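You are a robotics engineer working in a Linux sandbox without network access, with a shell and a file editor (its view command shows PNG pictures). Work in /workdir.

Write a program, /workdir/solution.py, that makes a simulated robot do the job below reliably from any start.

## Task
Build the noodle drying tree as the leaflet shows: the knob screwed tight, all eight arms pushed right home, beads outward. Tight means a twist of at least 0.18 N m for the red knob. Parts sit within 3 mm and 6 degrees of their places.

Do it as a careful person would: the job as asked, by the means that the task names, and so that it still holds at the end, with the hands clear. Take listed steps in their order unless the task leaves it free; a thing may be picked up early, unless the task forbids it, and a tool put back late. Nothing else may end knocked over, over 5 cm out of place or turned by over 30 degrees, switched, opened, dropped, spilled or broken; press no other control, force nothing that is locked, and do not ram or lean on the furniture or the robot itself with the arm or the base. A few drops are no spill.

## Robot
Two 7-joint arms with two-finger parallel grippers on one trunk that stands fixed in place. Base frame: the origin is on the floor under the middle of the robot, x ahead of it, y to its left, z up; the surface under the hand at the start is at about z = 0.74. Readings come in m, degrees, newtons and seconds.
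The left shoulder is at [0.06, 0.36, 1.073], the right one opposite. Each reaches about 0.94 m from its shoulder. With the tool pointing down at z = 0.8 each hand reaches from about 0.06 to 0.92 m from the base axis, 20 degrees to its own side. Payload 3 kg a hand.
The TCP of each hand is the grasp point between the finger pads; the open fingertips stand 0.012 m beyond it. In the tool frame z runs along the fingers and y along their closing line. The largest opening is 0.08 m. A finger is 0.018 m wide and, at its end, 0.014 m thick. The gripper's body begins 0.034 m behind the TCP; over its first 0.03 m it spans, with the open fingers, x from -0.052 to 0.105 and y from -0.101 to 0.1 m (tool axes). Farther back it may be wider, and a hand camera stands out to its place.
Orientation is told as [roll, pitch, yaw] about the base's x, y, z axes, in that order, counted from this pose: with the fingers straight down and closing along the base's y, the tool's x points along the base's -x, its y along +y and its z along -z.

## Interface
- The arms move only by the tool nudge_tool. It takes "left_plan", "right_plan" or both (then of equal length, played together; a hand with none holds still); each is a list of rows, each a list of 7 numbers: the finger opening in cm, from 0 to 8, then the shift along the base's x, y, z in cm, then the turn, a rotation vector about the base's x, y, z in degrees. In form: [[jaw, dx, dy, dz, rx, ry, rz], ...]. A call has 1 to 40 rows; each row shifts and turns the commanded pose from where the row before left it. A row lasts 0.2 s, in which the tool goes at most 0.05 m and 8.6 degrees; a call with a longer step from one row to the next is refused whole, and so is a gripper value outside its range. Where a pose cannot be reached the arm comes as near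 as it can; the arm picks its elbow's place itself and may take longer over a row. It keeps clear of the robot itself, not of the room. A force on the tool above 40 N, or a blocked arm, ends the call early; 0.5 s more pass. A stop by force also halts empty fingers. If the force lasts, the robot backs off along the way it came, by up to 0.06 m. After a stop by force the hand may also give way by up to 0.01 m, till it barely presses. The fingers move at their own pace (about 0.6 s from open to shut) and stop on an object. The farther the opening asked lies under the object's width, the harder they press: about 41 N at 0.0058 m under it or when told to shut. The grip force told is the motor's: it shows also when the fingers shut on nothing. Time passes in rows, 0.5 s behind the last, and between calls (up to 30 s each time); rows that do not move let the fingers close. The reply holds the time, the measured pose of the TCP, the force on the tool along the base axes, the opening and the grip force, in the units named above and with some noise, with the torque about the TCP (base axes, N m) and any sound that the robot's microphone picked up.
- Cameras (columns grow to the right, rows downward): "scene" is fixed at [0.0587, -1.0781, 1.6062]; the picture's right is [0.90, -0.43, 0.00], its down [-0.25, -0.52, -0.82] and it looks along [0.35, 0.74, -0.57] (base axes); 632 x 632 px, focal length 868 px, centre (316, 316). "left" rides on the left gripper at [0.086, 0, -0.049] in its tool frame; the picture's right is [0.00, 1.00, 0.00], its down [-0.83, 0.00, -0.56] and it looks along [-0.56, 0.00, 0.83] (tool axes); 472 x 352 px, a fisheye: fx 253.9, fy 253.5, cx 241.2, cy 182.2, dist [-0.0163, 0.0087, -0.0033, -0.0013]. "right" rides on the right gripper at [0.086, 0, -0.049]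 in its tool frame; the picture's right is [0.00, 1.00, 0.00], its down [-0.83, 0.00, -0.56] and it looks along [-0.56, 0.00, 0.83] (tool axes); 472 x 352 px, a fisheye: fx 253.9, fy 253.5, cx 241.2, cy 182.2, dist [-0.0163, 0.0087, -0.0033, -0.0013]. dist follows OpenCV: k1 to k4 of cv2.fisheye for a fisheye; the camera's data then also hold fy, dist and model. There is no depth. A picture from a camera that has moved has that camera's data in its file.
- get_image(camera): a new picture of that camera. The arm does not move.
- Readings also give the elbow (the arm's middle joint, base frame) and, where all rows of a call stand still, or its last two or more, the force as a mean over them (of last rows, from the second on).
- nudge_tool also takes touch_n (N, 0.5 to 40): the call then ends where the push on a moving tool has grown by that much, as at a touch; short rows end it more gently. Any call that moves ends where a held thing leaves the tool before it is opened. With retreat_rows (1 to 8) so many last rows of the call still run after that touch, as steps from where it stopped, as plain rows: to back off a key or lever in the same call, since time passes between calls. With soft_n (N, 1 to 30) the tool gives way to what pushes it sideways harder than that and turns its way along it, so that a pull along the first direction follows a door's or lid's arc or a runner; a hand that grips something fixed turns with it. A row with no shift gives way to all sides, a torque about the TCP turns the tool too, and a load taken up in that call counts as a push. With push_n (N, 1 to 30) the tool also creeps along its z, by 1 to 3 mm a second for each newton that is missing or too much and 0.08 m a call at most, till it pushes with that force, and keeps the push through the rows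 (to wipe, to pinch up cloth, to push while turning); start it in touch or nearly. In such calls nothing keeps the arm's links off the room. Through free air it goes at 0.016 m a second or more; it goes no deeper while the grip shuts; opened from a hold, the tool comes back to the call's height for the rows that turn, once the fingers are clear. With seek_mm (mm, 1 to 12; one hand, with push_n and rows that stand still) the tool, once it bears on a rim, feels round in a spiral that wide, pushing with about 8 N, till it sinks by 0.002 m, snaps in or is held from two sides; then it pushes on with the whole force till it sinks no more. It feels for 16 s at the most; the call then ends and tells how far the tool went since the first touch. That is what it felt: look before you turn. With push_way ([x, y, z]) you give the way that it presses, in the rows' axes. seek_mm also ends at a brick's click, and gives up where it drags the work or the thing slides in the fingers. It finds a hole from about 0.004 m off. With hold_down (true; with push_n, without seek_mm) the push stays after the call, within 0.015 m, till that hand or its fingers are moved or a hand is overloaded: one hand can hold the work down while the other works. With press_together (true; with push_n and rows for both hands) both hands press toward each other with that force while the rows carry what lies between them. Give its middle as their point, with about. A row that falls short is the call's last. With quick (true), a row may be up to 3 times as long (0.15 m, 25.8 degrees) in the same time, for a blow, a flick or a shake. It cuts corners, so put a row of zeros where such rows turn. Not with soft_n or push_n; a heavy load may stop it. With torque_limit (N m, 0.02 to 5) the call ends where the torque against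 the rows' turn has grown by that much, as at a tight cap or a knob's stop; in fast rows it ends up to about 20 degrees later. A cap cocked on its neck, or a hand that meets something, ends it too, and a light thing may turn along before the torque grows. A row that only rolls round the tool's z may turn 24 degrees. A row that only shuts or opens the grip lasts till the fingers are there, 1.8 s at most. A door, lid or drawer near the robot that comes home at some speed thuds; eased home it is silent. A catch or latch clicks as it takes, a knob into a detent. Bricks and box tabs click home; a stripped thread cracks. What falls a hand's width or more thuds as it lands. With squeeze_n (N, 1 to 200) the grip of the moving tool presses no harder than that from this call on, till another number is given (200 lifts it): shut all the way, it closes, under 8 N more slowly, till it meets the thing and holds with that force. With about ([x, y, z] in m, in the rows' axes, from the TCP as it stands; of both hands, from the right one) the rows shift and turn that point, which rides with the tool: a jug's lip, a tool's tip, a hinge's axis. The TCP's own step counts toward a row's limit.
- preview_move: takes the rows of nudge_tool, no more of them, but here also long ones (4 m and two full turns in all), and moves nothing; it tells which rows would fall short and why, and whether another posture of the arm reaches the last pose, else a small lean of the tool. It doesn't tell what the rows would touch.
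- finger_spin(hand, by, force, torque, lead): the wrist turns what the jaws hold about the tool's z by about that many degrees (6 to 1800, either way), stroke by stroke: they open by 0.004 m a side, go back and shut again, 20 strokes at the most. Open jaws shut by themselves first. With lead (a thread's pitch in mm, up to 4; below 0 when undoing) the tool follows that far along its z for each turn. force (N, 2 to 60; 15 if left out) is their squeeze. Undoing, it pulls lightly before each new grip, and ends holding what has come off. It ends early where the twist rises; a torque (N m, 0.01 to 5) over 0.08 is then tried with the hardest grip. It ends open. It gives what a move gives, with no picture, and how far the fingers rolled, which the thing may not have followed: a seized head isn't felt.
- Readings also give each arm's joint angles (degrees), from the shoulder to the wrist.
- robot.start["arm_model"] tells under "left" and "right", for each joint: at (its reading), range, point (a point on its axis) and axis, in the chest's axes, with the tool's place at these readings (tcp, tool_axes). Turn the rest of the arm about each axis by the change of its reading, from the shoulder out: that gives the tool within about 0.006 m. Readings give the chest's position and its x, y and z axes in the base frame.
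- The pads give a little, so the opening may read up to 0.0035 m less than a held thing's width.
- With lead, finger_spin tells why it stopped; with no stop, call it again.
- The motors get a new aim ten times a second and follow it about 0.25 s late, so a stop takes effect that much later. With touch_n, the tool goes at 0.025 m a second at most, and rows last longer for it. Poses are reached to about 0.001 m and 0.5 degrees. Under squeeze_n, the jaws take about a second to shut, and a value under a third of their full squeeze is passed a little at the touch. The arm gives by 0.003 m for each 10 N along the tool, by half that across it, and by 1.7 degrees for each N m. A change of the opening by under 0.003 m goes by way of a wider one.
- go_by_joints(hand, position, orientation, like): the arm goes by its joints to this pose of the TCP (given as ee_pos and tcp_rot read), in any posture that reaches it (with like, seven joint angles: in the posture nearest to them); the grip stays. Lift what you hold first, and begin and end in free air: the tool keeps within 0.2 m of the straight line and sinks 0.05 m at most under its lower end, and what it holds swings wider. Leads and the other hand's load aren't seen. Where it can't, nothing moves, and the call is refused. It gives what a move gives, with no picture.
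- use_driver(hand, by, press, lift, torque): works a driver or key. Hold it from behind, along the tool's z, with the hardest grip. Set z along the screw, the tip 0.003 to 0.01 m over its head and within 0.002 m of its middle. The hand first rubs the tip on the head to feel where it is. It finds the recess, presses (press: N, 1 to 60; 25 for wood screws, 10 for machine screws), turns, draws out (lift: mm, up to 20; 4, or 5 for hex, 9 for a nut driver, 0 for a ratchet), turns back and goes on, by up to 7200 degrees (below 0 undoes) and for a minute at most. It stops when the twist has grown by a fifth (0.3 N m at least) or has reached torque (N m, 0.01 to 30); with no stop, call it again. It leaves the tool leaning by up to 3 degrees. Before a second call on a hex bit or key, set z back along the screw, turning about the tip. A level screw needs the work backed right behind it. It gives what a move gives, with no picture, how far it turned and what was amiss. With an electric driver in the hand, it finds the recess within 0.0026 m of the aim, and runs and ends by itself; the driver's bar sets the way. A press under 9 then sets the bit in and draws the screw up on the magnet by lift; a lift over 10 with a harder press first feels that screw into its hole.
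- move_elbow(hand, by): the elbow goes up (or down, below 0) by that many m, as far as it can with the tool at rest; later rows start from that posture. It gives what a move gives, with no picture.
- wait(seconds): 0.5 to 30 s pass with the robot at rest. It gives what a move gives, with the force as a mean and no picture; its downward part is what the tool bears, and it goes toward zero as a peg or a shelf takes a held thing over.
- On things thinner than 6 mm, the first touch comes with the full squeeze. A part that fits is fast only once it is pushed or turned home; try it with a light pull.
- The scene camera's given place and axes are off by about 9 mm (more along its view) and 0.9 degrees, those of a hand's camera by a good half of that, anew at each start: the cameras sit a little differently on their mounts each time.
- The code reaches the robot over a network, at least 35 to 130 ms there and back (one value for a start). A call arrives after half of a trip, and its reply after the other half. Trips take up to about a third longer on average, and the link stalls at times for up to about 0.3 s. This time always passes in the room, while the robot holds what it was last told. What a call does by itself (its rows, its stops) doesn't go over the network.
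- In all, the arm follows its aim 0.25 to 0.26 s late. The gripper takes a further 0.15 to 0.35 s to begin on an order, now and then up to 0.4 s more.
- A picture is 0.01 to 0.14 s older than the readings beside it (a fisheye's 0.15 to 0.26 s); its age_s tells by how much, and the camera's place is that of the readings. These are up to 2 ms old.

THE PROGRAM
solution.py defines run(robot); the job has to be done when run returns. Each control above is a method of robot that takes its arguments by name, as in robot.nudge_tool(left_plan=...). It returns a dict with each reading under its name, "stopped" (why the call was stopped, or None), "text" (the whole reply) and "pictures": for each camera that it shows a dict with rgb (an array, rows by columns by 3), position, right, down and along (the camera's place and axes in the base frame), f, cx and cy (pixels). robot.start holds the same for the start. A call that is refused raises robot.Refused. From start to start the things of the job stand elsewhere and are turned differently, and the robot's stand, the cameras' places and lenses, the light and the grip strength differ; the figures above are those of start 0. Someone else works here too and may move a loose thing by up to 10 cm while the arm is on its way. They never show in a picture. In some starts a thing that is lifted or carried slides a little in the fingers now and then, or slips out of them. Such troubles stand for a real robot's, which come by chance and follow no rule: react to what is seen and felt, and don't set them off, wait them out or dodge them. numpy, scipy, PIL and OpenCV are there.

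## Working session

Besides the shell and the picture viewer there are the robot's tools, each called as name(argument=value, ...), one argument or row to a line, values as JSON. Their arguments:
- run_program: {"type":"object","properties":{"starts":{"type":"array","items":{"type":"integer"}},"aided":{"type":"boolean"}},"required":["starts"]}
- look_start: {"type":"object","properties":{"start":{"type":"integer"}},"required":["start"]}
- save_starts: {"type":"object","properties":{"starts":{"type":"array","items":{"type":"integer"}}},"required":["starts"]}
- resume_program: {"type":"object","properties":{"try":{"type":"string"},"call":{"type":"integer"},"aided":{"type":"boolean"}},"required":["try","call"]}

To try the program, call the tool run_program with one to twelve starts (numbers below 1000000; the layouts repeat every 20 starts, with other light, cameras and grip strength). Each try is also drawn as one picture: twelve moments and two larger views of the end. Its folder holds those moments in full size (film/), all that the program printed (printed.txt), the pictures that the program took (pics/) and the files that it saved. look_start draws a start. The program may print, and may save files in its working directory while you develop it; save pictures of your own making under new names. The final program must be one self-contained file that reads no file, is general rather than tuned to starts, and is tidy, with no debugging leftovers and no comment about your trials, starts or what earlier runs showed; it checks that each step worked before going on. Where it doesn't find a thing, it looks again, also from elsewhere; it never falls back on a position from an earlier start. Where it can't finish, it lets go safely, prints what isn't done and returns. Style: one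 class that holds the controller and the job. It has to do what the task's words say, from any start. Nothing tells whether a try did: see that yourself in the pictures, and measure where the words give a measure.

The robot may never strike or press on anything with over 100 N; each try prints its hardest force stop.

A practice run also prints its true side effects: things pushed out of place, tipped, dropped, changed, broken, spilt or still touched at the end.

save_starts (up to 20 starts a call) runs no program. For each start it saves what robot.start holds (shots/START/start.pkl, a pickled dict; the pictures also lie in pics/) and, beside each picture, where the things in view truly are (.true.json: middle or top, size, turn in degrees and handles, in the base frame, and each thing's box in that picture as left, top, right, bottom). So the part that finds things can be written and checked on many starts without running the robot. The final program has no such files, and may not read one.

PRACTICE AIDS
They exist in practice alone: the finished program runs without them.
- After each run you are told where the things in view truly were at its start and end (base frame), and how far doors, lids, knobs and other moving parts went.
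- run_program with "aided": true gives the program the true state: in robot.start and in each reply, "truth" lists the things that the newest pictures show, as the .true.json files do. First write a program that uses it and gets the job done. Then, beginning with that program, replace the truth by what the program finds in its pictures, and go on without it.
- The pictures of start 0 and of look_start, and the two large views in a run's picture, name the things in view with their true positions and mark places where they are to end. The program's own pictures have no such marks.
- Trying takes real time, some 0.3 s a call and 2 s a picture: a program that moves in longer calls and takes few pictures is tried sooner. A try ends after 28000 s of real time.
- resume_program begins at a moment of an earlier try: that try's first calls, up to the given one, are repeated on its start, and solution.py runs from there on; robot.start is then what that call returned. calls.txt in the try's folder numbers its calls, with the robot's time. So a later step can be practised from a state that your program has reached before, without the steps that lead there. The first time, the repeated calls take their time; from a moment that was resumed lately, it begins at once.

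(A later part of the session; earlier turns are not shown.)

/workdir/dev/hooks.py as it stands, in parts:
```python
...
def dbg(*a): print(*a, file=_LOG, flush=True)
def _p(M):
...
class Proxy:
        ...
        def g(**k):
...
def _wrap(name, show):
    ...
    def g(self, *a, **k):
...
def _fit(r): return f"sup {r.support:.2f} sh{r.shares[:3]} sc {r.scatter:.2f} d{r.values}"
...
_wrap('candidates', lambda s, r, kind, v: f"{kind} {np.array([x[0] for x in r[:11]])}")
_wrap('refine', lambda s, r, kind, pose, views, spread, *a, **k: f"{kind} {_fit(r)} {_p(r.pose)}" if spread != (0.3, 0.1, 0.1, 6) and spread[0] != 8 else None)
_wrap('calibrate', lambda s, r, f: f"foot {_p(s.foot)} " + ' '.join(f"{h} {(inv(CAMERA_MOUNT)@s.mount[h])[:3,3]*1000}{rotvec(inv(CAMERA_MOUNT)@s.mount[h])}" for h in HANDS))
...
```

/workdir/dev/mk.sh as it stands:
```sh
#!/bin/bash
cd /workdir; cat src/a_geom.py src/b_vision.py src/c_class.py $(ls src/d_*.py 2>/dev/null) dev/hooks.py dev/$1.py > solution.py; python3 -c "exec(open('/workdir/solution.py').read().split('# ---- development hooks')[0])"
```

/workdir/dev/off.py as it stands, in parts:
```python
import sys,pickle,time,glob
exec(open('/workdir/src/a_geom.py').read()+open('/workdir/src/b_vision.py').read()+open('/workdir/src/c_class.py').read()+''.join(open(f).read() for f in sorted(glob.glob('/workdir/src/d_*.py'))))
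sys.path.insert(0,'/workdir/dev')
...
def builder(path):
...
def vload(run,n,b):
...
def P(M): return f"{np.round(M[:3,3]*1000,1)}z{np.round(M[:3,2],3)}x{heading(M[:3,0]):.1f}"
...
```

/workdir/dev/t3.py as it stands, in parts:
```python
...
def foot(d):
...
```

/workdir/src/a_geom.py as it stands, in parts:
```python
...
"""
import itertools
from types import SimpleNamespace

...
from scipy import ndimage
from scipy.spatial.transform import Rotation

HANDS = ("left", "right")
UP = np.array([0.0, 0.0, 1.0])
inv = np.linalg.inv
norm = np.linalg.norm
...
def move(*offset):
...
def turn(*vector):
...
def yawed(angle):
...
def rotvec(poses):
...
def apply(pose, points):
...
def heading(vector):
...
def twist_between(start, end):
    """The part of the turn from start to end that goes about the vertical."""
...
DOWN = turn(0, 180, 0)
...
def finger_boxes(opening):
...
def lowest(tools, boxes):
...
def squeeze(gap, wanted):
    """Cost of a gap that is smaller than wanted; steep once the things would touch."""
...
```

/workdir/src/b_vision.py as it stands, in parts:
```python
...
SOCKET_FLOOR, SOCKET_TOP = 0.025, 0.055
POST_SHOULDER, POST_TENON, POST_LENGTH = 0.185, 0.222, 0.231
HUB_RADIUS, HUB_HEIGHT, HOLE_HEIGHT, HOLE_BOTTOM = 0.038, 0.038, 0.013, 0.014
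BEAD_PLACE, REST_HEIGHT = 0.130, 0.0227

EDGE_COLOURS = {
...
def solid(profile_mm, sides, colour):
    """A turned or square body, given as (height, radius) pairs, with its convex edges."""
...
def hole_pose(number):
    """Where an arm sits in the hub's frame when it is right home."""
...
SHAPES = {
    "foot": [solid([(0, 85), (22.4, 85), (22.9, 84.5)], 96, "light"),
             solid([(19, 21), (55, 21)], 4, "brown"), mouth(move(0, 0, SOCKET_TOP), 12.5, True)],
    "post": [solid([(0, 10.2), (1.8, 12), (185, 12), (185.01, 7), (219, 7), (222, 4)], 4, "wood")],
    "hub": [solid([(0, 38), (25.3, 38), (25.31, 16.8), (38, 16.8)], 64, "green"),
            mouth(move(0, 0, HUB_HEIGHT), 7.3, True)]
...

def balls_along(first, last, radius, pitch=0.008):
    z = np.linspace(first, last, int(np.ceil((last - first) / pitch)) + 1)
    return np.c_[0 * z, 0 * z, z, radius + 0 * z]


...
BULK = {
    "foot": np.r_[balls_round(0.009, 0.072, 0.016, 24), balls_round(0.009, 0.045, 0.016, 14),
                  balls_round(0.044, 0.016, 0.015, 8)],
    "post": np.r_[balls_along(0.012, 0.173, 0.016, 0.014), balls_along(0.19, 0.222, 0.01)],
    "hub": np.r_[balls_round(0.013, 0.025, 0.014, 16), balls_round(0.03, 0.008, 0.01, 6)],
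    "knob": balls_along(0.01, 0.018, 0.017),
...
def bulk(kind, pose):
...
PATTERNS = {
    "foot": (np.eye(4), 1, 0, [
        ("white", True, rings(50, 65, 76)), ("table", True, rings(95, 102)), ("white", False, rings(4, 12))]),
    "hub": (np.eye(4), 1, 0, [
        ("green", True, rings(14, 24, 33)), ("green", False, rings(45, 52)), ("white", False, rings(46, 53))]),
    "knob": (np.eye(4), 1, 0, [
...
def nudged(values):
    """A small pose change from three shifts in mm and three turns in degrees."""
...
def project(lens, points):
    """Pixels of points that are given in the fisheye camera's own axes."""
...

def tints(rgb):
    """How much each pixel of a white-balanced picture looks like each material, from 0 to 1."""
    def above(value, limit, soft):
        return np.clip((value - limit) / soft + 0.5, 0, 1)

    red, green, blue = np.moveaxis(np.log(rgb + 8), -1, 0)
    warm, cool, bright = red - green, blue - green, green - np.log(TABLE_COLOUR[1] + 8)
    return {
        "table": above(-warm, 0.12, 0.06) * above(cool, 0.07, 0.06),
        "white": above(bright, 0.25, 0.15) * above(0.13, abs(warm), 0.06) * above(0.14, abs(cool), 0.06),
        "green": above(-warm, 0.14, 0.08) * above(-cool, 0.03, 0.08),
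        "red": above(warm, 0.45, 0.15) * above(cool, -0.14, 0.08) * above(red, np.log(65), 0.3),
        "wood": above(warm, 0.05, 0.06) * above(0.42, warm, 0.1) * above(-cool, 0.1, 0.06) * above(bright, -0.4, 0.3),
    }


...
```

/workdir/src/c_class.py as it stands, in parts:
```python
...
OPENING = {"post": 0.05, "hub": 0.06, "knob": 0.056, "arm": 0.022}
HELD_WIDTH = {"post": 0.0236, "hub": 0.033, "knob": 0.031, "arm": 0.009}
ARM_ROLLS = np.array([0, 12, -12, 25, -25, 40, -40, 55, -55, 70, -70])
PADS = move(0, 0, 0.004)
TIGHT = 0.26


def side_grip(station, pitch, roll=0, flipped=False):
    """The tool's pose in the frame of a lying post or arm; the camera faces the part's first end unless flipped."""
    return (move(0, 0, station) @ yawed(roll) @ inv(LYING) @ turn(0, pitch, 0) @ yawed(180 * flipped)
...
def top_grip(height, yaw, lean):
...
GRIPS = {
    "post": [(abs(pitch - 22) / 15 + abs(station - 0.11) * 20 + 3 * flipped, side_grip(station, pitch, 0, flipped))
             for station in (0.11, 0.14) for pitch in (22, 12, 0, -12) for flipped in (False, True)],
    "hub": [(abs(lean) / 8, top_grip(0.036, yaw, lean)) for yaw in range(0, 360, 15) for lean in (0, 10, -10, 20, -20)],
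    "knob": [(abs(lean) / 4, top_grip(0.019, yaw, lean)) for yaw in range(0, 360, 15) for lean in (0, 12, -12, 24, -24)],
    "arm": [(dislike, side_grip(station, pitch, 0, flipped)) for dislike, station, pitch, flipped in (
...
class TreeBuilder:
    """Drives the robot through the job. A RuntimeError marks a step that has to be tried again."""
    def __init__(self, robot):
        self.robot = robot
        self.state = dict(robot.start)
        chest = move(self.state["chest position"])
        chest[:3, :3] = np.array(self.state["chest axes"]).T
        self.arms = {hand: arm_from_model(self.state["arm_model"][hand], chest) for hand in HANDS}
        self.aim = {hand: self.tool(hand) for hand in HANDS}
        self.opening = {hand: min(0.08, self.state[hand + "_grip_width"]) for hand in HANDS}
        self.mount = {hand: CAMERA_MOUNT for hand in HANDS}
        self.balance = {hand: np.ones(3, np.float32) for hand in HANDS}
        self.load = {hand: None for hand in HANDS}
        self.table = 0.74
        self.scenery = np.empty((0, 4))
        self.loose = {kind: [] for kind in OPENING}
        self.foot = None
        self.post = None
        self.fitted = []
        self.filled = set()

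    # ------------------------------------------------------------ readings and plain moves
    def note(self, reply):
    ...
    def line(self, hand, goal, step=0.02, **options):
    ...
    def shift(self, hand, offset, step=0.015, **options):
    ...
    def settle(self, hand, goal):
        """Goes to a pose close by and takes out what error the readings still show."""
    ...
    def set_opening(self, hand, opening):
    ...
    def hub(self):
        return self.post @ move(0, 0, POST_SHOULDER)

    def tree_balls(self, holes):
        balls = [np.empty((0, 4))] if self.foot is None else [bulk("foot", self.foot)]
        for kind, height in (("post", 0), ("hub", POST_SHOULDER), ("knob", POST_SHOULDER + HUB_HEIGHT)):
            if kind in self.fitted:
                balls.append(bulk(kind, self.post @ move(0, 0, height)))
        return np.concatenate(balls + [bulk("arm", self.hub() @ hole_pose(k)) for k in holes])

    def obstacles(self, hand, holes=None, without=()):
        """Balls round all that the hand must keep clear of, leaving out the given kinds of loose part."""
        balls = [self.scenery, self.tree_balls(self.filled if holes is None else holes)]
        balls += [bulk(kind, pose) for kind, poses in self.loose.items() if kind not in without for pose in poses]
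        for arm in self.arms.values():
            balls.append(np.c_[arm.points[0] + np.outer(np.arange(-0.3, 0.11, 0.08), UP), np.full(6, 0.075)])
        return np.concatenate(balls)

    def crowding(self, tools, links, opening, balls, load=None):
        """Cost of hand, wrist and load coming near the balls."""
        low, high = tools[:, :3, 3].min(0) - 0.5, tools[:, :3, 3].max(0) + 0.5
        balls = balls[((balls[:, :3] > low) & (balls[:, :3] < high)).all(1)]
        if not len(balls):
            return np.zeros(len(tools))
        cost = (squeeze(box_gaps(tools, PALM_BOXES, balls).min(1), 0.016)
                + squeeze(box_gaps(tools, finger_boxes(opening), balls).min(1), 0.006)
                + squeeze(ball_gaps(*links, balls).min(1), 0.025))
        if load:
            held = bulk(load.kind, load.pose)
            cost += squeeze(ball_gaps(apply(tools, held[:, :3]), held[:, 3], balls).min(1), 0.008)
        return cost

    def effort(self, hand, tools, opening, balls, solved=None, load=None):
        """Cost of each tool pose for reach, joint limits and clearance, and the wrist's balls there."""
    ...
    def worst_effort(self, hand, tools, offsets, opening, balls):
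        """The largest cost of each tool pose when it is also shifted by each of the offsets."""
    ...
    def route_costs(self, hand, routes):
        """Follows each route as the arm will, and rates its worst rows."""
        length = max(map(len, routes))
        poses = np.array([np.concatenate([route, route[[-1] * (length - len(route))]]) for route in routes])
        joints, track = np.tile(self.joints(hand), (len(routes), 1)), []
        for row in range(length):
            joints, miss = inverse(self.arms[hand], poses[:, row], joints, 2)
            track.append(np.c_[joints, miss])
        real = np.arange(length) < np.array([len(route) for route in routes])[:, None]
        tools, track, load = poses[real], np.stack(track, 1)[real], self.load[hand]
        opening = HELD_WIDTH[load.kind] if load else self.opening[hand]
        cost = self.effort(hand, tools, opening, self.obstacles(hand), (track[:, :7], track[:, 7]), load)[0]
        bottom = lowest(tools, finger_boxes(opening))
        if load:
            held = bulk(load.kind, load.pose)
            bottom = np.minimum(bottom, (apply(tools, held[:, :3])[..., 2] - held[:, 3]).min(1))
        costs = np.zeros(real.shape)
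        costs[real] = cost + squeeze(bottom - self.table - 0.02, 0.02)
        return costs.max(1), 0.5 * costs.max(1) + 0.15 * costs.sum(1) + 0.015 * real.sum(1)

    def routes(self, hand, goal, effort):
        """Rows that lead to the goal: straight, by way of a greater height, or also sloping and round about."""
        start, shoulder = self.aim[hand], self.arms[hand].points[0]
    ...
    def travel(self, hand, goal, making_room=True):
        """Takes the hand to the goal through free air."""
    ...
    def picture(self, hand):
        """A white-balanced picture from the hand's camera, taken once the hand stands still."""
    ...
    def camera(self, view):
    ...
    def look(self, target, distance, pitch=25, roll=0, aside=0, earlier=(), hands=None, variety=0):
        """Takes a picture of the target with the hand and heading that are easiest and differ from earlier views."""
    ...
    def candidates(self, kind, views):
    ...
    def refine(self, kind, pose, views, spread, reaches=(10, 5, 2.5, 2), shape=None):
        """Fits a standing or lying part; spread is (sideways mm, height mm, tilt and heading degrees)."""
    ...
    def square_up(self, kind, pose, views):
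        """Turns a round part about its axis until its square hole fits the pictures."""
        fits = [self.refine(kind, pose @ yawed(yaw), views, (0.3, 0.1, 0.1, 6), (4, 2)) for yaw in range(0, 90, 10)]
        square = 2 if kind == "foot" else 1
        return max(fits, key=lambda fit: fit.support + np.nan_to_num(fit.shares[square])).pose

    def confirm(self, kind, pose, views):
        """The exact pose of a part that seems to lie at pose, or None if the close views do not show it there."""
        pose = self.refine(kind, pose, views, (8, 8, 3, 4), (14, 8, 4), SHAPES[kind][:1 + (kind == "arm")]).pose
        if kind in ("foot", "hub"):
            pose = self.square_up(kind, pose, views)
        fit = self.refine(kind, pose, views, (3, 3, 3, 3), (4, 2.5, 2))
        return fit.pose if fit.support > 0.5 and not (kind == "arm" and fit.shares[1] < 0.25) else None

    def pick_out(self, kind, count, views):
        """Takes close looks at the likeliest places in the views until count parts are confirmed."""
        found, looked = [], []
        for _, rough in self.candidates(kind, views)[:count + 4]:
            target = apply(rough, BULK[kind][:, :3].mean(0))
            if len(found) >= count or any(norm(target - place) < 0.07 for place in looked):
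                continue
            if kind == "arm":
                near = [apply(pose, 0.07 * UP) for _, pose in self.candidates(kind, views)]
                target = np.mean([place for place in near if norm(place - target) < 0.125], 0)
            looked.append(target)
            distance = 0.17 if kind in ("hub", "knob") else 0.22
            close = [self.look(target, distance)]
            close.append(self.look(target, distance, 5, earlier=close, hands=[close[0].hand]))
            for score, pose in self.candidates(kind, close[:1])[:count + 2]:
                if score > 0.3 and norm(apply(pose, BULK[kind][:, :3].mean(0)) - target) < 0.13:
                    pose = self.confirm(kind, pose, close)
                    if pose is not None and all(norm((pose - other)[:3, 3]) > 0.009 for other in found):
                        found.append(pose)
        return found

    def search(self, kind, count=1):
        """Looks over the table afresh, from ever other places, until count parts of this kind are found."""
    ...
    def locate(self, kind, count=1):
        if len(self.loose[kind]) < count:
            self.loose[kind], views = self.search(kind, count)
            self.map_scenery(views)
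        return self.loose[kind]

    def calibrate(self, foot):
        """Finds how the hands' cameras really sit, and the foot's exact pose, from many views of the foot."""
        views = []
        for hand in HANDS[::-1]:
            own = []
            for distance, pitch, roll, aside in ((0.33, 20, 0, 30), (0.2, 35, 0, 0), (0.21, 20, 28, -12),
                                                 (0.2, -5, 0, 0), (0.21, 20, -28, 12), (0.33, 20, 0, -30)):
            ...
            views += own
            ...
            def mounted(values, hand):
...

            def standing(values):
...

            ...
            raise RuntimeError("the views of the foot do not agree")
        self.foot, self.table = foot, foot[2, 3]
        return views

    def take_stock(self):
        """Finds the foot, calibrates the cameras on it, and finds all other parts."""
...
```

```bash
cd /workdir; grep -l -i 'spin' runs/*/printed.txt; for f in $(grep -l -i 'spin' runs/*/printed.txt); do echo == $f; cut -c1-330 $f | grep -v -E '^(left|right)_(joint|elbow)|marble|green hub' | tail -32; done
```

```text
runs/008_start0/printed.txt
runs/009_start0/printed.txt
== runs/008_start0/printed.txt
right_contact_force: [-0.4, -0.4, -0.1]
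right_mean force: [-0.05, 0.15, 0.14]
right_wrist_torque: [0.01, -0.02, 0.05]
right_grip_width: 0.0482
right_gripper_force: 0.1
chest position: [0.0001, 0.0002, 1.073]
chest axes: [[1.0, 0.0, 0.0], [0.0, 1.0, 0.0], [0.0, 0.0, 1.0]]
fingers rolled: 360.0
strokes: 3
132 spin r p[0.5306, -0.0423, 1.0136] e[ 0.2  0.6 -1.6][ 0.5 -0.  -0.4] F[-0.05, 0.15, 0.14] T[0.01, -0.02, 0.05] w0.0482 g0.1  {'fingers rolled': 360.0, 'strokes': 3}
   TRUE red knob [0.531, -0.043, 1.01] -47.0 0 [0.993, 1.027] {}
: [[1.0, 0.0, 0.0], [0.0, 1.0, 0.0], [0.0, 0.0, 1.0]]
fingers rolled: 360.0
strokes: 3
162 spin r p[0.5308, -0.0431, 1.0129] e[ 0.4 -0.2 -2.3][ 0.7 -0.  -0.5] F[0.03, 0.07, 0.09] T[-0.01, 0.02, 0.01] w0.0482 g0.1  {'fingers rolled': 360.0, 'strokes': 3}
   TRUE red knob [0.531, -0.043, 1.009] -46.0 0 [0.992, 1.026] {}
: [[1.0, 0.0, 0.0], [0.0, 1.0, 0.0], [0.0, 0.0, 1.0]]
fingers rolled: 360.0
strokes: 3
192 spin r p[0.53, -0.0426, 1.0124] e[-0.4  0.3 -2.8][ 1.1 -0.2 -0.7] F[0.04, -0.2, -0.02] T[0.0, 0.02, -0.02] w0.0481 g0.0  {'fingers rolled': 360.0, 'strokes': 3}
   TRUE red knob [0.531, -0.043, 1.008] -46.0 0 [0.991, 1.025] {}
: [[1.0, 0.0, 0.0], [0.0, 1.0, 0.0], [0.0, 0.0, 1.0]]
fingers rolled: 360.0
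strokes: 3
222 spin r p[0.5308, -0.0443, 1.0118] e[ 0.4 -1.4 -3.4][ 1.8 -0.5 -0.3] F[0.17, -0.22, -0.03] T[-0.04, 0.0, 0.0] w0.0481 g0.0  {'fingers rolled': 360.0, 'strokes': 3}
   TRUE red knob [0.531, -0.043, 1.007] -45.0 0 [0.99, 1.024] {}
: [[1.0, 0.0, 0.0], [0.0, 1.0, 0.0], [0.0, 0.0, 1.0]]
fingers rolled: 360.0
strokes: 3
252 spin r p[0.53, -0.0442, 1.0108] e[-0.4 -1.3 -4.4][ 1.7 -0.5 -0.4] F[0.15, -0.02, 0.04] T[-0.02, 0.02, -0.02] w0.0481 g0.2  {'fingers rolled': 360.0, 'strokes': 3}
   TRUE red knob [0.531, -0.043, 1.006] -45.0 0 [0.989, 1.023] {}
253 wait r p[0.53, -0.0442, 1.0108] e[-0.4 -1.3 -4.4][ 1.7 -0.5 -0.4] F[-0.09, -0.2, -0.13] T[0.0, 0.03, 0.0] w0.0481 g0.0  
== runs/009_start0/printed.txt
254 go r p[0.5314, -0.0425, 1.0104] e[ 0.7  0.7 -0.1][ 0.  -0.1  0.1] F[0.2, -0.11, 0.41] T[-0.02, 0.03, 0.01] w0.0481 g0.0  
293 spin r p[0.5316, -0.0427, 1.0101] e[ 0.9  0.5 -0.4][-0.1 -0.3  7.6] F[0.13, -0.07, 0.11] T[0.01, -0.02, 0.0] w0.0481 g0.2 the twist at the wrist rose to the torque asked for {'fingers rolled': 379.0, 'strokes': 4}
   TRUE square post [0.531, -0.043, 0.88] -97.0 0 [0.765, 0.996] {}
   TRUE red knob [0.531, -0.043, 1.005] -68.0 0 [0.988, 1.022] {}
307 spin r p[0.5316, -0.0427, 1.01] e[ 0.9  0.5 -0.5][ -0.2  -0.4 -16.2] F[-0.02, 0.09, -0.14] T[0.01, -0.02, 0.0] w0.0481 g0.0 the twist at the wrist rose to the torque asked for {'fingers rolled': 20.0, 'strokes': 2}
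   TRUE square post [0.531, -0.043, 0.88] -94.0 0 [0.765, 0.996] {}
   TRUE red knob [0.531, -0.043, 1.005] -67.0 0 [0.988, 1.022] {}
308 go r p[0.5316, -0.0427, 1.0101] e[ 0.9  0.5 -0.4][ -0.2  -0.4 -16.2] F[-0.27, -0.1, 0.14] T[0.03, -0.01, -0.02] w0.0481 g0.1  
311 go r p[0.5316, -0.0427, 1.0101] e[ 0.9  0.5 -0.4][ -0.2  -0.4 -16.2] F[-0.06, -0.1, -0.1] T[-0.03, 0.02, -0.02] w0.0307 g41.0  
312 go r p[0.5316, -0.0427, 1.0101] e[ 0.9  0.5 -0.4][ -0.2  -0.4 -16.2] F[-0.06, -0.25, -0.1] T[0.0, 0.03, -0.04] w0.0307 g40.8  
314 go r p[0.5316, -0.0427, 1.0101] e[ 0.9  0.5 -0.4][ -0.2  -0.4 -16.2] F[-0.1, -0.11, 0.06] T[-0.02, -0.05, 0.01] w0.0307 g41.2  
315 go r p[0.5319, -0.0423, 1.0101] e[ 1.2  0.9 -0.4][ -0.3  -0.4 -15.9] F[-0.05, -0.85, 0.05] T[-0.11, 0.03, 0.08] w0.0307 g41.1  
316 go r p[0.5318, -0.0424, 1.0101] e[ 1.1  0.8 -0.4][ -0.3  -0.4 -15.5] F[-0.39, -0.75, 0.14] T[0.01, -0.02, 0.23] w0.0307 g41.1  
318 go r p[0.5318, -0.0424, 1.0101] e[ 1.1  0.8 -0.4][ -0.3  -0.3 -15.5] F[-0.13, -0.67, 0.13] T[0.03, -0.07, 0.32] w0.0307 g40.9  
319 go r p[0.5317, -0.0425, 1.0101] e[ 1.   0.7 -0.4][ -0.3  -0.3 -15.5] F[-0.73, -0.36, 0.29] T[0.08, -0.08, 0.37] w0.0307 g41.6  
   TRUE square post [0.531, -0.043, 0.881] -97.0 0 [0.765, 0.996] {}
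   TRUE red knob [0.531, -0.043, 1.005] -73.0 0 [0.988, 1.022] {}
321 go r p[0.5317, -0.0425, 1.0101] e[ 1.   0.7 -0.4][ -0.3  -0.3 -16. ] F[0.1, -0.1, -0.12] T[-0.01, -0.01, 0.01] w0.0596 g0.0  
323 go r p[0.5313, -0.0429, 1.0703] e[ 0.6  0.3 -0.2][ -0.3  -0.3 -16. ] F[0.1, 0.7, -0.3] T[-0.01, -0.01, 0.01] w0.0596 g0.0  
324 wait r p[0.5313, -0.0428, 1.0702] e[ 0.6  0.4 -0.3][ -0.3  -0.3 -16. ] F[-0.38, 0.22, 0.13] T[-0.02, -0.03, -0.01] w0.0596 g0.1  
```

```bash
cd /workdir; python3 - <<'E'
def sub(path, old, new):
    s=open(path).read(); assert s.count(old)==1, (path, old, s.count(old)); open(path,'w').write(s.replace(old,new))
B='src/b_vision.py'; C='src/c_class.py'
sub(B,'''BEAD_PLACE, REST_HEIGHT = 0.130, 0.0227
''','''BEAD_PLACE, REST_HEIGHT, THREAD_TRAVEL = 0.130, 0.0227, 0.006
''')
sub(B,'''

def balls_along(''','''
# What shows of the parts once they are built in.
FITTED_SHAPES = {
    "post": [solid([(30, 12), (185, 12), (185.01, 7), (219, 7), (222, 4)], 4, "wood")],
    "hub": SHAPES["hub"][:1] + SHAPES["hub"][2:],
    "knob": SHAPES["knob"],
    "arm": [solid([(26, 5), (123, 5)], 48, "wood"), SHAPES["arm"][1]],
}
SEATS = {"post": np.eye(4), "hub": move(0, 0, POST_SHOULDER), "knob": move(0, 0, POST_SHOULDER + HUB_HEIGHT)}


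def balls_along(''')
sub(B,'''def tints(rgb):''','''def masked(view, camera, balls):
    """The view without the pixels that the balls cover."""
    clear, local = view.clear.copy(), apply(inv(camera), balls[:, :3])
    radii = 1.15 * view.lens.focal[0] * balls[:, 3] / norm(local, axis=1)
    for pixel, radius in zip(project(view.lens, local), radii):
        cv2.circle(clear, (round(pixel[0]), round(pixel[1])), round(radius) + 2, 0, -1)
    return SimpleNamespace(**{**vars(view), "clear": clear})


def tints(rgb):''')
sub(C,'''PADS = move(0, 0, 0.004)
TIGHT = 0.26
''','''PADS = move(0, 0, 0.004)
ENTRY = {"post": SOCKET_TOP - SOCKET_FLOOR, "hub": POST_LENGTH - POST_SHOULDER, "knob": THREAD_TRAVEL + 0.002,
         "arm": HUB_RADIUS - HOLE_BOTTOM}
STANDOFF = 0.014
TIGHT = 0.26
''')
sub(C,'''        self.filled = set()
''','''        self.tight = False
        self.filled = set()
        self.tried = Counter()
''')
sub('src/a_geom.py','import itertools\n','import functools\nimport itertools\nfrom collections import Counter\n')
sub('src/a_geom.py','from scipy.spatial','from scipy.optimize import linear_sum_assignment\nfrom scipy.spatial')
sub(C,'''        return self.post @ move(0, 0, POST_SHOULDER)
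''','''        return self.post @ SEATS["hub"]
''')
sub(C,'''        for kind, height in (("post", 0), ("hub", POST_SHOULDER), ("knob", POST_SHOULDER + HUB_HEIGHT)):
            if kind in self.fitted:
                balls.append(bulk(kind, self.post @ move(0, 0, height)))
''','''        balls += [bulk(kind, self.post @ SEATS[kind]) for kind in self.fitted]
''')
sub(C,'def obstacles(self, hand, holes=None, without=()):','def obstacles(self, holes=None, without=()):')
s=open(C).read().replace('self.obstacles(hand)','self.obstacles()'); open(C,'w').write(s)
sub(C,'''        low, high = tools[:, :3, 3].min(0) - 0.5, tools[:, :3, 3].max(0) + 0.5
''','''        spots = np.concatenate([tools[:, :3, 3], links[0].reshape(-1, 3)])
        low, high = spots.min(0) - 0.17, spots.max(0) + 0.17
''')
sub(C,'''        costs[real] = cost + squeeze(bottom - self.table - 0.02, 0.02)
''','''        costs[real] = cost + squeeze(bottom - self.table - 0.02, 0.02)
        from_start = norm(poses[..., :3, 3] - self.aim[hand][:3, 3], axis=-1)
        unavoidable = costs[:, 0].min() * np.clip(1.5 - from_start / 0.06, 0, 1)
        costs = np.maximum(0, costs - unavoidable)
''')
sub(C,'''        fits = [self.refine(kind, pose @ yawed(yaw), views, (0.3, 0.1, 0.1, 6), (4, 2)) for yaw in range(0, 90, 10)]
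        square = 2 if kind == "foot" else 1
        return max(fits, key=lambda fit: fit.support + np.nan_to_num(fit.shares[square])).pose
''','''        fits = [self.refine(kind, pose @ yawed(yaw), views, (0.3, 0.1, 0.1, 15), (4, 3, 2)) for yaw in range(0, 90, 15)]
        square = 2 if kind == "foot" else 1
        return max(fits, key=lambda fit: fit.support + np.nan_to_num(fit.shares[square])).pose

    def levelled(self, kind, pose):
        """The part's usual resting pose at this place, or None if it does not rest that way."""
        resting, middle = PATTERNS[kind][0], BULK[kind][:, :3].mean(0)
        centre = apply(pose, middle)
        level = yawed(twist_between(resting, pose)) @ resting
        level[:3, 3] += np.r_[centre[:2], self.table] - apply(level, middle) * [1, 1, 0]
        return level if norm(apply(level, middle) - centre) < 0.004 and level[:3, 2] @ pose[:3, 2] > 0.995 else None
''')
sub(C,'''        if kind in ("foot", "hub"):
            pose = self.square_up(kind, pose, views)
        fit = self.refine(kind, pose, views, (3, 3, 3, 3), (4, 2.5, 2))
''','''        level = self.levelled(kind, pose)
        pose, play = (pose, 3) if level is None else (level, 0.1)
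        if kind in ("foot", "hub"):
            pose = self.square_up(kind, pose, views)
        fit = self.refine(kind, pose, views, (3, play, play, 10), (4, 2.5, 2))
''')
sub(C,'''        found, looked = [], []
        for _, rough in self.candidates(kind, views)[:count + 4]:
            target = apply(rough, BULK[kind][:, :3].mean(0))
''','''        found, looked = [], []
        places = [apply(pose, BULK[kind][:, :3].mean(0)) for _, pose in self.candidates(kind, views)[:count + 4]]
        for target in places:
''')
sub(C,'''                near = [apply(pose, 0.07 * UP) for _, pose in self.candidates(kind, views)]
                target = np.mean([place for place in near if norm(place - target) < 0.125], 0)
''','''                target = np.mean([place for place in places if norm(place - target) < 0.125], 0)
''')
sub(C,'''        if len(self.loose[kind]) < count:
''','''        if not self.loose[kind]:
''')
sub(C,'''        self.foot, self.table = foot, foot[2, 3]
        return views
''','''        self.table = foot[2, 3]
        self.place_foot(foot)
        return views

    def place_foot(self, foot):
        self.foot, self.post = foot, foot @ move(0, 0, SOCKET_FLOOR)
''')
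E
cat > src/d_job.py <<'E'

    # ------------------------------------------------------------ checking the tree and the load

    def see_foot(self, views):
        fit = self.refine("foot", self.foot, views, (1, 0.1, 0.05, 1), (8, 4, 2))
        if fit.support > 0.45 and not self.fitted:
            self.place_foot(fit.pose)
        return fit.support > 0.45

    def see_fitted(self, kind, views):
        """Fits the post, or the hub on it, with the lean that the socket allows; tells whether it is there."""
        post = self.post
        for shape, spread, reaches in ((FITTED_SHAPES[kind][:1], (0.1, 0.1, 0.1, 1, 1, 0.1), (20, 10, 5)),
                                       (FITTED_SHAPES[kind], (0.3, 0.3, 0.3, 0.5, 0.5, 3), (6, 3, 2, 2))):
            fit = fit_outline(shape, views,
                              lambda values, view: inv(self.camera(view)) @ post @ nudged(values) @ SEATS[kind],
                              spread, reaches)
            post = post @ nudged(fit.values)
        there = fit.shares[0] > 0.45 and post[2, 2] > np.cos(np.radians(4))
        if there:
            self.post = post
        return there

    def see_knob(self, views):
        """How far the knob stands above its seat, or None if it is not on the post."""
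        seat = self.post @ SEATS["knob"]
        fit = self.refine("knob", seat @ move(0, 0, THREAD_TRAVEL / 2), views, (0.7, 4, 2, 1))
        return (inv(seat) @ fit.pose)[2, 3] if fit.support > 0.5 else None

    def see_arm(self, hole, views):
        """The pose of the arm in this hole, or None if there is none."""
        fits = []
        for out in (0, 0.008, 0.016):
            start = self.hub() @ hole_pose(hole) @ move(0, 0, out) @ turn(0, 2, 0)
            fit = fit_outline(FITTED_SHAPES["arm"], views,
                              lambda values, view: inv(self.camera(view)) @ start @ nudged(values),
                              (0.5, 0.5, 5, 3, 2, 0.1), (14, 7, 3, 2))
            fits.append((fit.shares[0] + np.nan_to_num(fit.shares[1]) - 10 * out, fit.shares[0], start @ nudged(fit.values)))
        _, share, pose = max(fits, key=lambda fit: fit[0])
        return pose if share > 0.45 else None

    def tree_views(self):
        target, views = apply(self.hub(), HOLE_HEIGHT * UP), []
        for distance, pitch in [(0.21, -8), (0.21, -8)] + [(0.25, 20), (0.24, 5)] * bool(self.filled):
            views.append(self.look(target, distance, pitch, earlier=views, hands=views and [views[0].hand], variety=3))
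        return views

    def review(self):
        """Looks at the tree and notes which parts really are on it; returns the arms' poses by hole."""
        views = self.tree_views()
        if not self.see_foot(views):
            turned = self.search("foot")[0][0]
            change = turned @ yawed(90 * round(twist_between(turned, self.foot) / 90)) @ inv(self.foot)
            self.foot, self.post = change @ self.foot, change @ self.post
            views = self.tree_views()
        self.fitted = (["post", "hub"] if self.see_fitted("hub", views) else
                       ["post"] if self.see_fitted("post", views) else [])
        height = self.see_knob(views) if "hub" in self.fitted else None
        self.fitted += ["knob"] * (height is not None)
        self.tight = self.tight and height is not None and height < 0.003
        arms = {hole: self.see_arm(hole, views) for hole in range(8) if self.tight}
        self.filled = {hole for hole, pose in arms.items() if pose is not None}
        return {hole: arms[hole] for hole in self.filled}

    def measure_load(self, view):
        """Finds how the part really sits between the fingers, where it may have slid or swung."""
        load = self.load[view.hand]

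        def slid(values):
            return PADS @ nudged(values) @ inv(PADS)

        def fit_from(start, reaches):
            fit = fit_outline(SHAPES[load.kind], [view],
                              lambda values, _: inv(self.mount[view.hand]) @ slid(values) @ start,
                              (2, 0.7, 2, 0.5, 3, 5 if load.kind == "hub" else 0.5), reaches)
            fit.pose = slid(fit.values) @ start
            return fit

        best = fit_from(load.pose, (8, 4, 2.5, 2))
        if best.support < 0.65:
            starts = itertools.product((-9, 0, 9), (-4, 0, 4), (-24, -12, 0, 12, 24))
            fits = [fit_from(slid([x, 0, z, 0, swing, 0]) @ load.pose, (16, 8, 4, 2)) for x, z, swing in starts]
            other = max(fits, key=lambda fit: fit.support)
            best = other if other.support > best.support + 0.08 else best
        if best.support < 0.4:
            raise RuntimeError(f"the {load.kind} does not sit in the fingers as it should")
        load.pose = best.pose

    # ------------------------------------------------------------ picking up and putting on

    def grasp(self, hand, kind, pose, grip, approach):
        """Comes the last bit along the approach and shuts the fingers on the part."""
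        tool = pose @ grip
        tool[2, 3] += max(0, self.table + 0.002 - lowest(tool[None], finger_boxes(OPENING[kind]))[0])
        self.settle(hand, move(0.028 * approach) @ tool)
        if not self.shift(hand, -0.028 * approach, 0.004, touch_n=5):
            self.set_opening(hand, 0)
            if abs(self.state[hand + "_grip_width"] - HELD_WIDTH[kind]) < 0.003:
                offset = (inv(self.tool(hand)) @ pose @ grip)[:3, 3] * [1, 0, 1]
                self.load[hand] = SimpleNamespace(kind=kind, pose=move(offset) @ inv(grip), home=pose)
                return
        self.release(hand, kind, approach)
        raise RuntimeError(f"the fingers did not close on the {kind}")

    def release(self, hand, kind, away):
        self.load[hand] = None
        self.set_opening(hand, OPENING[kind])
        self.shift(hand, 0.05 * away, 0.01)

    def fetch(self, hand, kind, number, grip, roll=0):
        """Picks up a loose part, after a last look that it still lies where it was seen."""
        pose = self.loose[kind][number] @ yawed(roll)
        self.opening[hand] = OPENING[kind]
        self.travel(hand, move(0.06 * UP) @ pose @ grip)
        fit = self.refine(kind, pose, [self.picture(hand)], (2, 0.2, 0.1, 2), (8, 4, 2.5, 2))
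        others, self.loose[kind] = self.loose[kind][:number] + self.loose[kind][number + 1:], []
        if fit.support < 0.45:
            raise RuntimeError(f"the {kind} no longer lies where it was")
        self.grasp(hand, kind, fit.pose, grip, UP)
        self.loose[kind] = others
        self.shift(hand, 0.04 * UP, 0.008)

    def put_back(self, hand):
        load = self.load[hand]
        self.travel(hand, move(0.05 * UP) @ load.home @ inv(load.pose))
        self.shift(hand, -0.053 * UP, 0.003, touch_n=3)
        self.loose[load.kind] = []
        self.release(hand, load.kind, UP)

    def line_up(self, hand, seat, height):
        """Brings the load before its seat on the tree, by way of a look from higher up, and aims it by sight."""
        load = self.load[hand]
        before = seat @ move(0, 0, ENTRY[load.kind] + STANDOFF)
        for rise in (height, 0):
            goal = move(rise * UP) @ self.post @ before @ inv(load.pose)
            self.travel(hand, goal) if rise else self.line(hand, goal, 0.015)
            view = self.picture(hand)
            self.measure_load(view)
            views = [masked(view, self.camera(view), bulk(load.kind, view.tool @ load.pose))]
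            if not (self.see_fitted(self.fitted[:2][-1], views) if self.fitted else self.see_foot(views)):
                raise RuntimeError("the tree is not where it was")
            seated = self.post @ seat @ inv(load.pose)
            if self.effort(hand, seated[None], HELD_WIDTH[load.kind], self.obstacles())[0][0] > 28:
                raise RuntimeError(f"the {load.kind} sits too far askew in the fingers")
        self.settle(hand, self.post @ before @ inv(load.pose))

    def shortfall(self, hand, seat):
        return (inv(self.post @ seat) @ self.tool(hand) @ self.load[hand].pose)[2, 3]

    def push_in(self, hand, seat, enough, beyond, force):
        """Pushes the load along its axis till it bears; where it catches on a rim, it tries a little aside."""
        kind, start = self.load[hand].kind, self.aim[hand]
        target = self.post @ seat
        axis = target[:3, 2]
        twists = [(0, 0, 3), (0, 0, -3), (0, 0, 6), (0, 0, -6)] * (kind in ("post", "hub"))
        for x, y, twist in [(0, 0, 0), *twists[:2], (2, 0, 0), (-2, 0, 0), (0, 2, 0), (0, -2, 0), *twists[2:]]:
            aside = target @ nudged([x, y, 0, 0, 0, twist]) @ inv(target) @ start
            self.line(hand, aside, 0.005)
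            bears = self.shift(hand, -(self.shortfall(hand, seat) + beyond) * axis, 0.002, touch_n=force)
            if bears and self.shortfall(hand, seat) < enough:
                return
            self.line(hand, aside, 0.004)
            if not bears:
                break
        raise RuntimeError(f"the {kind} does not go onto its seat")

    def choose_grip(self, kind, pose):
        """The hand, grip and seat with which the part is easiest both to pick up and to put on."""
        dislikes, grips = (np.array(column) for column in zip(*GRIPS[kind]))
        balls, options = self.obstacles(without=[kind]), []
        for hand in HANDS:
            pick = dislikes + self.worst_effort(hand, pose @ grips, [0 * UP, 0.06 * UP], OPENING[kind], balls)
            for quarter in range(4):
                seat = SEATS[kind] @ yawed(90 * quarter)
                tools = self.post @ seat @ grips
                rise = ENTRY[kind] + STANDOFF + 0.03
                cost = pick + self.worst_effort(hand, tools, [0 * UP, rise * UP], OPENING[kind], balls)
                cost += norm(rotvec(tools @ inv(pose @ grips)), axis=1) / 120 + 2 * self.tried[kind, hand, quarter]
                options.append((cost.min(), hand, quarter, grips[cost.argmin()], seat))
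        cost, hand, quarter, grip, seat = min(options, key=lambda option: option[0])
        self.tried[kind, hand, quarter] += 1
        return hand, grip, seat

    def carry_on(self, kind):
        """Fetches the post, the hub or the knob and lowers it onto its seat; returns the hand that holds it."""
        hand, grip, seat = self.choose_grip(kind, self.locate(kind)[0])
        self.fetch(hand, kind, 0, grip)
        self.line_up(hand, seat, 0.03)
        if kind == "knob":
            self.push_in(hand, seat, THREAD_TRAVEL + 0.003, 0, 3)
        else:
            self.push_in(hand, seat, 0.003, 0.005, 7)
        self.fitted.append(kind)
        return hand

    # ------------------------------------------------------------ the steps of the leaflet

    def fit_upright(self, kind):
        hand = self.carry_on(kind)
        self.shift(hand, 0.001 * UP)
        self.release(hand, kind, -self.aim[hand][:3, 2])
        self.review()
        if kind not in self.fitted:
            raise RuntimeError(f"the {kind} did not stay in place")

    def reach_for_knob(self):
        """Puts open fingers round the knob on the post, straight from above; returns the hand."""
        tools = np.array([self.post @ SEATS["knob"] @ top_grip(0.019 + THREAD_TRAVEL / 2, yaw, 0)
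                          for yaw in range(0, 360, 15)])
        costs = {hand: self.worst_effort(hand, tools, [0 * UP, 0.06 * UP], OPENING["knob"], self.obstacles())
                 for hand in HANDS}
        hand = min(HANDS, key=lambda hand: costs[hand].mean())
        tool = tools[costs[hand].argmin()]
        self.opening[hand] = OPENING["knob"]
        self.travel(hand, move(0.05 * UP) @ tool)
        self.settle(hand, move(0.05 * UP) @ tool)
        if self.shift(hand, -0.05 * UP, 0.005, touch_n=5):
            self.shift(hand, 0.05 * UP)
            raise RuntimeError("the fingers do not get round the knob")
        return hand

    def fit_knob(self):
        hand = None
        if "knob" not in self.fitted:
            hand = self.carry_on("knob")
            self.load[hand] = None
            if self.aim[hand][2, 2] > -0.998:
                self.release(hand, "knob", UP)
                hand = None
        hand = hand or self.reach_for_knob()
        self.tight = self.screw_down(hand)
        self.release(hand, "knob", UP)
        self.review()
        if not self.tight:
            raise RuntimeError("the knob is not tight on its seat")

    def screw_down(self, hand):
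        """Spins the knob down, then turns it slowly with a firm grip; tells whether the twist rose to TIGHT."""
        centre = self.aim[hand][:2, 3]
        for _ in range(5):
            reply = self.note(self.robot.finger_spin(hand=hand, by=720, force=20, torque=0.8 * TIGHT, lead=1.0))
            tool = self.aim[hand] = self.tool(hand)
            self.opening[hand] = self.state[hand + "_grip_width"]
            self.settle(hand, move(*centre, tool[2, 3]) @ yawed(twist_between(DOWN, tool)) @ DOWN)
            if reply["stopped"]:
                self.set_opening(hand, 0)
                start = self.aim[hand]
                stopped = self.play(hand, [start @ yawed(0.6 * row) for row in range(1, 41)], torque_limit=TIGHT)
                if stopped and abs(self.state[hand + "_wrist_torque"][2]) > 0.8 * TIGHT:
                    return True
        return False

    def arm_costs(self, hand, poses, rolls, way):
        """Costs by pose, grip and roll of holding an arm there: alone, and added by an arm in each hole."""
        grips = np.array([[yawed(roll) @ grip for roll in rolls] for _, grip in GRIPS["arm"]])
        seated, drawn = ((np.array(poses) @ move(0, 0, out))[:, None, None] @ grips for out in (0, way))
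        tools = np.array([seated, move(0.07 * UP) @ drawn] + [drawn, seated @ move(-0.05 * UP)] * (way > 0))
        shape, tools = tools.shape[:4], tools.reshape(-1, 4, 4)
        alone, links = self.effort(hand, tools, OPENING["arm"], self.obstacles(holes=(), without=["arm"]))
        beside = [self.crowding(tools, links, OPENING["arm"], bulk("arm", self.hub() @ hole_pose(k))) for k in range(8)]
        return alone.reshape(shape).max(0) + abs(rolls) / 40, np.reshape(beside, (8, *shape)).max(1)

    def plan_arm(self, rods):
        """Plans all arms that are left, the first four side by side, and returns how to fit the next one."""
        empty = [hole for hole in range(8) if hole not in self.filled]
        seats = [self.hub() @ hole_pose(hole) for hole in empty]
        picks = [self.arm_costs(hand, rods, ARM_ROLLS[:3], 0) for hand in HANDS]
        puts = [self.arm_costs(hand, seats, ARM_ROLLS, ENTRY["arm"] + STANDOFF) for hand in HANDS]
        dislikes = np.array([[[dislike + 2 * self.tried[hand, hole, number] for number, (dislike, _) in
                               enumerate(GRIPS["arm"])] for hole in empty] for hand in HANDS])

        def given(tables, filled):
            return np.array([alone + beside[list(filled)].sum(0) for alone, beside in tables])

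        @functools.cache
        def totals(filled):
            """Costs by hole, rod, hand and grip."""
            pick, put = given(picks, filled).min(-1), given(puts, filled).min(-1) + dislikes
            return put.transpose(1, 0, 2)[:, None] + pick.transpose(1, 0, 2)

        halves = [{(first + k) % 8 for k in range(4)} for first in range(8)]
        halves = [half for half in halves if half >= self.filled or half <= self.filled] or [self.filled]
        plans = []
        for half in halves:
            early, late = (itertools.permutations(hole for hole in empty if (hole in half) == inside)
                           for inside in (True, False))
            for order in {(first + last)[:len(rods)] for first, last in itertools.product(early, late)}:
                costs = np.array([totals(frozenset(self.filled.union(order[:step])))[empty.index(hole)].min((1, 2))
                                  for step, hole in enumerate(order)])
                steps, chosen = linear_sum_assignment(costs)
                plans.append((costs[steps, chosen].sum(), order[0], chosen[0]))
        _, hole, rod = min(plans)
        costs = totals(frozenset(self.filled))[empty.index(hole), rod]
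        side, number = np.unravel_index(costs.argmin(), costs.shape)
        self.tried[HANDS[side], hole, number] += 1
        return SimpleNamespace(hand=HANDS[side], hole=hole, rod=rod, grip=GRIPS["arm"][number][1], cost=costs.min(),
                               pick_roll=ARM_ROLLS[given(picks, self.filled)[side, rod, number].argmin()],
                               put_roll=ARM_ROLLS[given(puts, self.filled)[side, empty.index(hole), number].argmin()])

    def leave_arm(self, hand, hole, seat):
        """Lets the tree, which gave way to the push, come nearly back, lets go, and sees that the arm stays."""
        self.shift(hand, max(0, -0.002 - self.shortfall(hand, seat)) * (self.post @ seat)[:3, 2], 0.001)
        self.filled.add(hole)
        self.release(hand, "arm", -self.aim[hand][:3, 2])
        views = [self.picture(hand)]
        if not self.see_fitted("hub", views) or self.see_arm(hole, views) is None:
            raise RuntimeError("the arm did not stay in its hole")

    def fit_arm(self):
        plan = self.plan_arm(self.locate("arm", 8 - len(self.filled)))
        seat = SEATS["hub"] @ hole_pose(plan.hole) @ yawed(plan.put_roll)
        self.fetch(plan.hand, "arm", plan.rod, plan.grip, plan.pick_roll)
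        self.line_up(plan.hand, seat, 0.075)
        self.push_in(plan.hand, seat, 0.002, 0.02, 3.5)
        self.leave_arm(plan.hand, plan.hole, seat)
E
cat >> dev/hooks.py <<'E'
_fo = fit_outline; _last = [None]
def fit_outline(*a, **k):
    r = _fo(*a, **k); _last[0] = r; return r
_wrap('see_foot', lambda s, r, v: f"{r}")
_wrap('see_fitted', lambda s, r, kind, v: f"{kind} {r} {_fit(_last[0])} hub {_p(s.hub())}")
_wrap('see_knob', lambda s, r, v: f"{r}")
def _rel(s, hole, pose):
    d = inv(s.hub() @ hole_pose(hole)) @ pose; return f"rel {d[:3,3]*1000} {rotvec(d)[:2]}"
_wrap('see_arm', lambda s, r, hole, v: f"{hole} " + ('None' if r is None else _rel(s, hole, r)))
_ml = TreeBuilder.measure_load
def _measure_load(s, view):
    l = s.load[view.hand]; old = l.pose.copy(); _pk.dump(dict(kind=l.kind, pose=old, post=s.post, fitted=s.fitted, filled=s.filled), open(f'l{_N[1]:03d}.pkl', 'wb'))
    first = [None]; n = [0]
    global fit_outline
    keep = fit_outline
    def spy(*a, **k):
        r = keep(*a, **k); first[0] = first[0] or r; n[0] += 1; return r
    fit_outline = spy
    try: _ml(s, view)
    finally:
        fit_outline = keep; d = inv(PADS) @ l.pose @ inv(old) @ PADS
        dbg('measure_load', l.kind, f"n{n[0]} first sup {first[0].support:.2f} sh{first[0].shares[:2]} sc {first[0].scatter:.2f} change {d[:3,3]*1000}{rotvec(d)}")
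TreeBuilder.measure_load = _measure_load
_wrap('choose_grip', lambda s, r, kind, pose: f"{kind} {r[0]} grip {_p(r[1])} seat {heading(r[2][:3,0]):.0f}")
_wrap('plan_arm', lambda s, r, rods: f"{r.hand} hole {r.hole} rod {r.rod} grip {[i for i,g in enumerate(GRIPS['arm']) if g[1] is r.grip]} rolls {r.pick_roll} {r.put_roll} cost {r.cost:.1f}")
_wrap('shortfall', lambda s, r, *a: f"{r*1000:.1f}")
_wrap('review', lambda s, r: f"{s.fitted} {s.tight} {s.filled}")
_wrap('screw_down', lambda s, r, h: f"{r} {s.state[h+'_wrist_torque']}")
_wrap('fit_upright', lambda s, r, kind: _save(s, kind) or f"DONE {kind} call {_N[0]}")
_wrap('fit_knob', lambda s, r: _save(s, 'knob') or f"DONE knob call {_N[0]}")
_wrap('fit_arm', lambda s, r: _save(s, f'arm{len(s.filled)}') or f"DONE arm {len(s.filled)} call {_N[0]}")
_wrap('take_stock', lambda s, r: _save(s, 'stock') or f"DONE stock call {_N[0]}")
def _resume(robot, path):
    b = TreeBuilder.__new__(TreeBuilder); b.__dict__.update(_pk.load(open(path, 'rb'))); b.robot = Proxy(robot); b.state = _pk.load(open(path + '.state', 'rb')); b.robot.st.update(b.state); return b
def _save(b, name):
    _pk.dump({k: v for k, v in b.__dict__.items() if k not in ('robot', 'state')}, open(name + '.pkl', 'wb'))
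    _pk.dump({k: v for k, v in b.state.items() if k not in ('pictures', 'truth')}, open(name + '.pkl.state', 'wb'))
E
sed -i 's/spread != (0.3, 0.1, 0.1, 6)/spread != (0.3, 0.1, 0.1, 15)/' dev/hooks.py
cat > dev/r2.py <<'E'
def run(robot):
    b=TreeBuilder(Proxy(robot))
    try:
        b.take_stock(); b.fit_upright('post'); b.fit_upright('hub'); b.fit_knob()
        while len(b.filled)<8: b.fit_arm()
        b.review()
    except Exception as e: dbg(_tb.format_exc()); print('FAILED',e)
E
dev/mk.sh r2
cat > dev/h1.py <<'E'
exec(open('/workdir/dev/off.py').read())
b=builder('runs/015_start0/stock.pkl'); b.tried=Counter(); b.place_foot(b.foot)
vs=[vload('015_start0',n,b) for n in (19,20)]
print(P(b.confirm('hub',move(.521,-.39,.74),vs)))
vs=[vload('015_start0',n,b) for n in (21,22)]
for p in b.loose['arm'][:2]: print(P(b.confirm('arm',p,vs)))
b.aim={h:np.eye(4) for h in HANDS}
for k in ('post','hub','knob'):
    t=time.time(); r=b.choose_grip(k,b.loose[k][0]); print(k,r[0],P(r[1]),P(r[2]),time.time()-t); b.fitted.append(k); b.loose[k]=[]
for i in range(8):
    t=time.time(); r=b.plan_arm(b.loose['arm']); print(r.hand,r.hole,r.rod,r.cost,r.pick_roll,r.put_roll,time.time()-t); b.filled.add(r.hole); del b.loose['arm'][r.rod]
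E
python3 dev/h1.py
```

```text
[ 520.1 -393.7  739.4]z[0. 0. 1.]x1.5
[ 257.8 -258.8  762.1]z[0.9  0.43 0.  ]x27.9
[ 292.  -329.1  762.1]z[0.9  0.44 0.  ]x26.4
post left [ -3.7   0.  111.5]z[ 0.93  0.   -0.38]x180.0 [0. 0. 0.]z[0. 0. 1.]x-90.0 0.3163142204284668
hub right [-0.  0. 40.]z[ 0. -0. -1.]x135.0 [  0.   0. 185.]z[0. 0. 1.]x0.0 1.293562889099121
knob right [-0. -0. 23.]z[ 0.  0. -1.]x-150.0 [  0.   0. 223.]z[0. 0. 1.]x0.0 1.450000524520874
right 0 0 0.009477143190873304 0 0 9.08961033821106
left 1 0 0.0 0 0 7.0223448276519775
left 2 0 0.0 0 0 6.061791896820068
right 7 4 0.0 0 0 4.878450155258179
left 5 1 0.0 0 0 2.8547635078430176
right 6 2 0.0 0 0 2.347055435180664
right 3 1 0.0 0 0 1.2921218872070312
right 4 0 0.0 0 0 0.5811331272125244
```

run_program(
  starts=[0],
  aided=true,
)

```text
start 0: the program ran to its end; ended at 178 s after 99 calls; force stops 0; side effects: noodle post is still touched; picture: runs/016_start0/film.png
truly, at the start (base frame, m): marble foot middle [0.531, -0.043, 0.767], turned 174.0 degrees; square post middle [0.568, 0.242, 0.752], turned 84.0 degrees; green hub middle [0.52, -0.394, 0.759], turned 91.0 degrees; drying arm middle [0.359, 0.17, 0.763], turned -111.0 degrees; drying arm middle [0.344, 0.133, 0.763], turned -111.0 degrees; drying arm middle [0.331, 0.097, 0.763], turned -111.0 degrees; drying arm middle [0.317, 0.062, 0.763], turned -111.0 degrees; drying arm middle [0.32, -0.229, 0.763], turned -64.0 degrees; drying arm middle [0.338, -0.265, 0.763], turned -64.0 degrees; drying arm middle [0.354, -0.299, 0.763], turned -64.0 degrees; drying arm middle [0.37, -0.331, 0.763], turned -64.0 degrees; red knob middle [0.644, -0.41, 0.757], turned -47.0 degrees; notched rest middle [0.343,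 0.114, 0.751], turned -111.0 degrees; notched rest middle [0.351, -0.278, 0.751], turned -64.0 degrees; leaflet middle [0.827, -0.114, 0.873], turned -91.0 degrees
truly, at the end (base frame, m): marble foot middle [0.531, -0.043, 0.767], turned 174.0 degrees; square post middle [0.532, -0.042, 0.955], turned -95.0 degrees; green hub middle [0.52, -0.394, 0.759], turned 91.0 degrees; drying arm middle [0.359, 0.17, 0.763], turned -111.0 degrees; drying arm middle [0.344, 0.133, 0.763], turned -111.0 degrees; drying arm middle [0.331, 0.097, 0.763], turned -111.0 degrees; drying arm middle [0.317, 0.062, 0.763], turned -111.0 degrees; drying arm middle [0.32, -0.229, 0.763], turned -64.0 degrees; drying arm middle [0.338, -0.265, 0.763], turned -64.0 degrees; drying arm middle [0.354, -0.299, 0.763], turned -64.0 degrees; drying arm middle [0.37, -0.331, 0.763], turned -64.0 degrees; red knob middle [0.644, -0.41, 0.757], turned -47.0 degrees; notched rest middle [0.343, 0.114, 0.751], turned -111.0 degrees; leaflet middle [0.827, -0.114, 0.873], turned -91.0 degrees; notched rest middle [0.351, -0.278, 0.751], turned -64.0 degrees
FAILED the tree is not where it was
```

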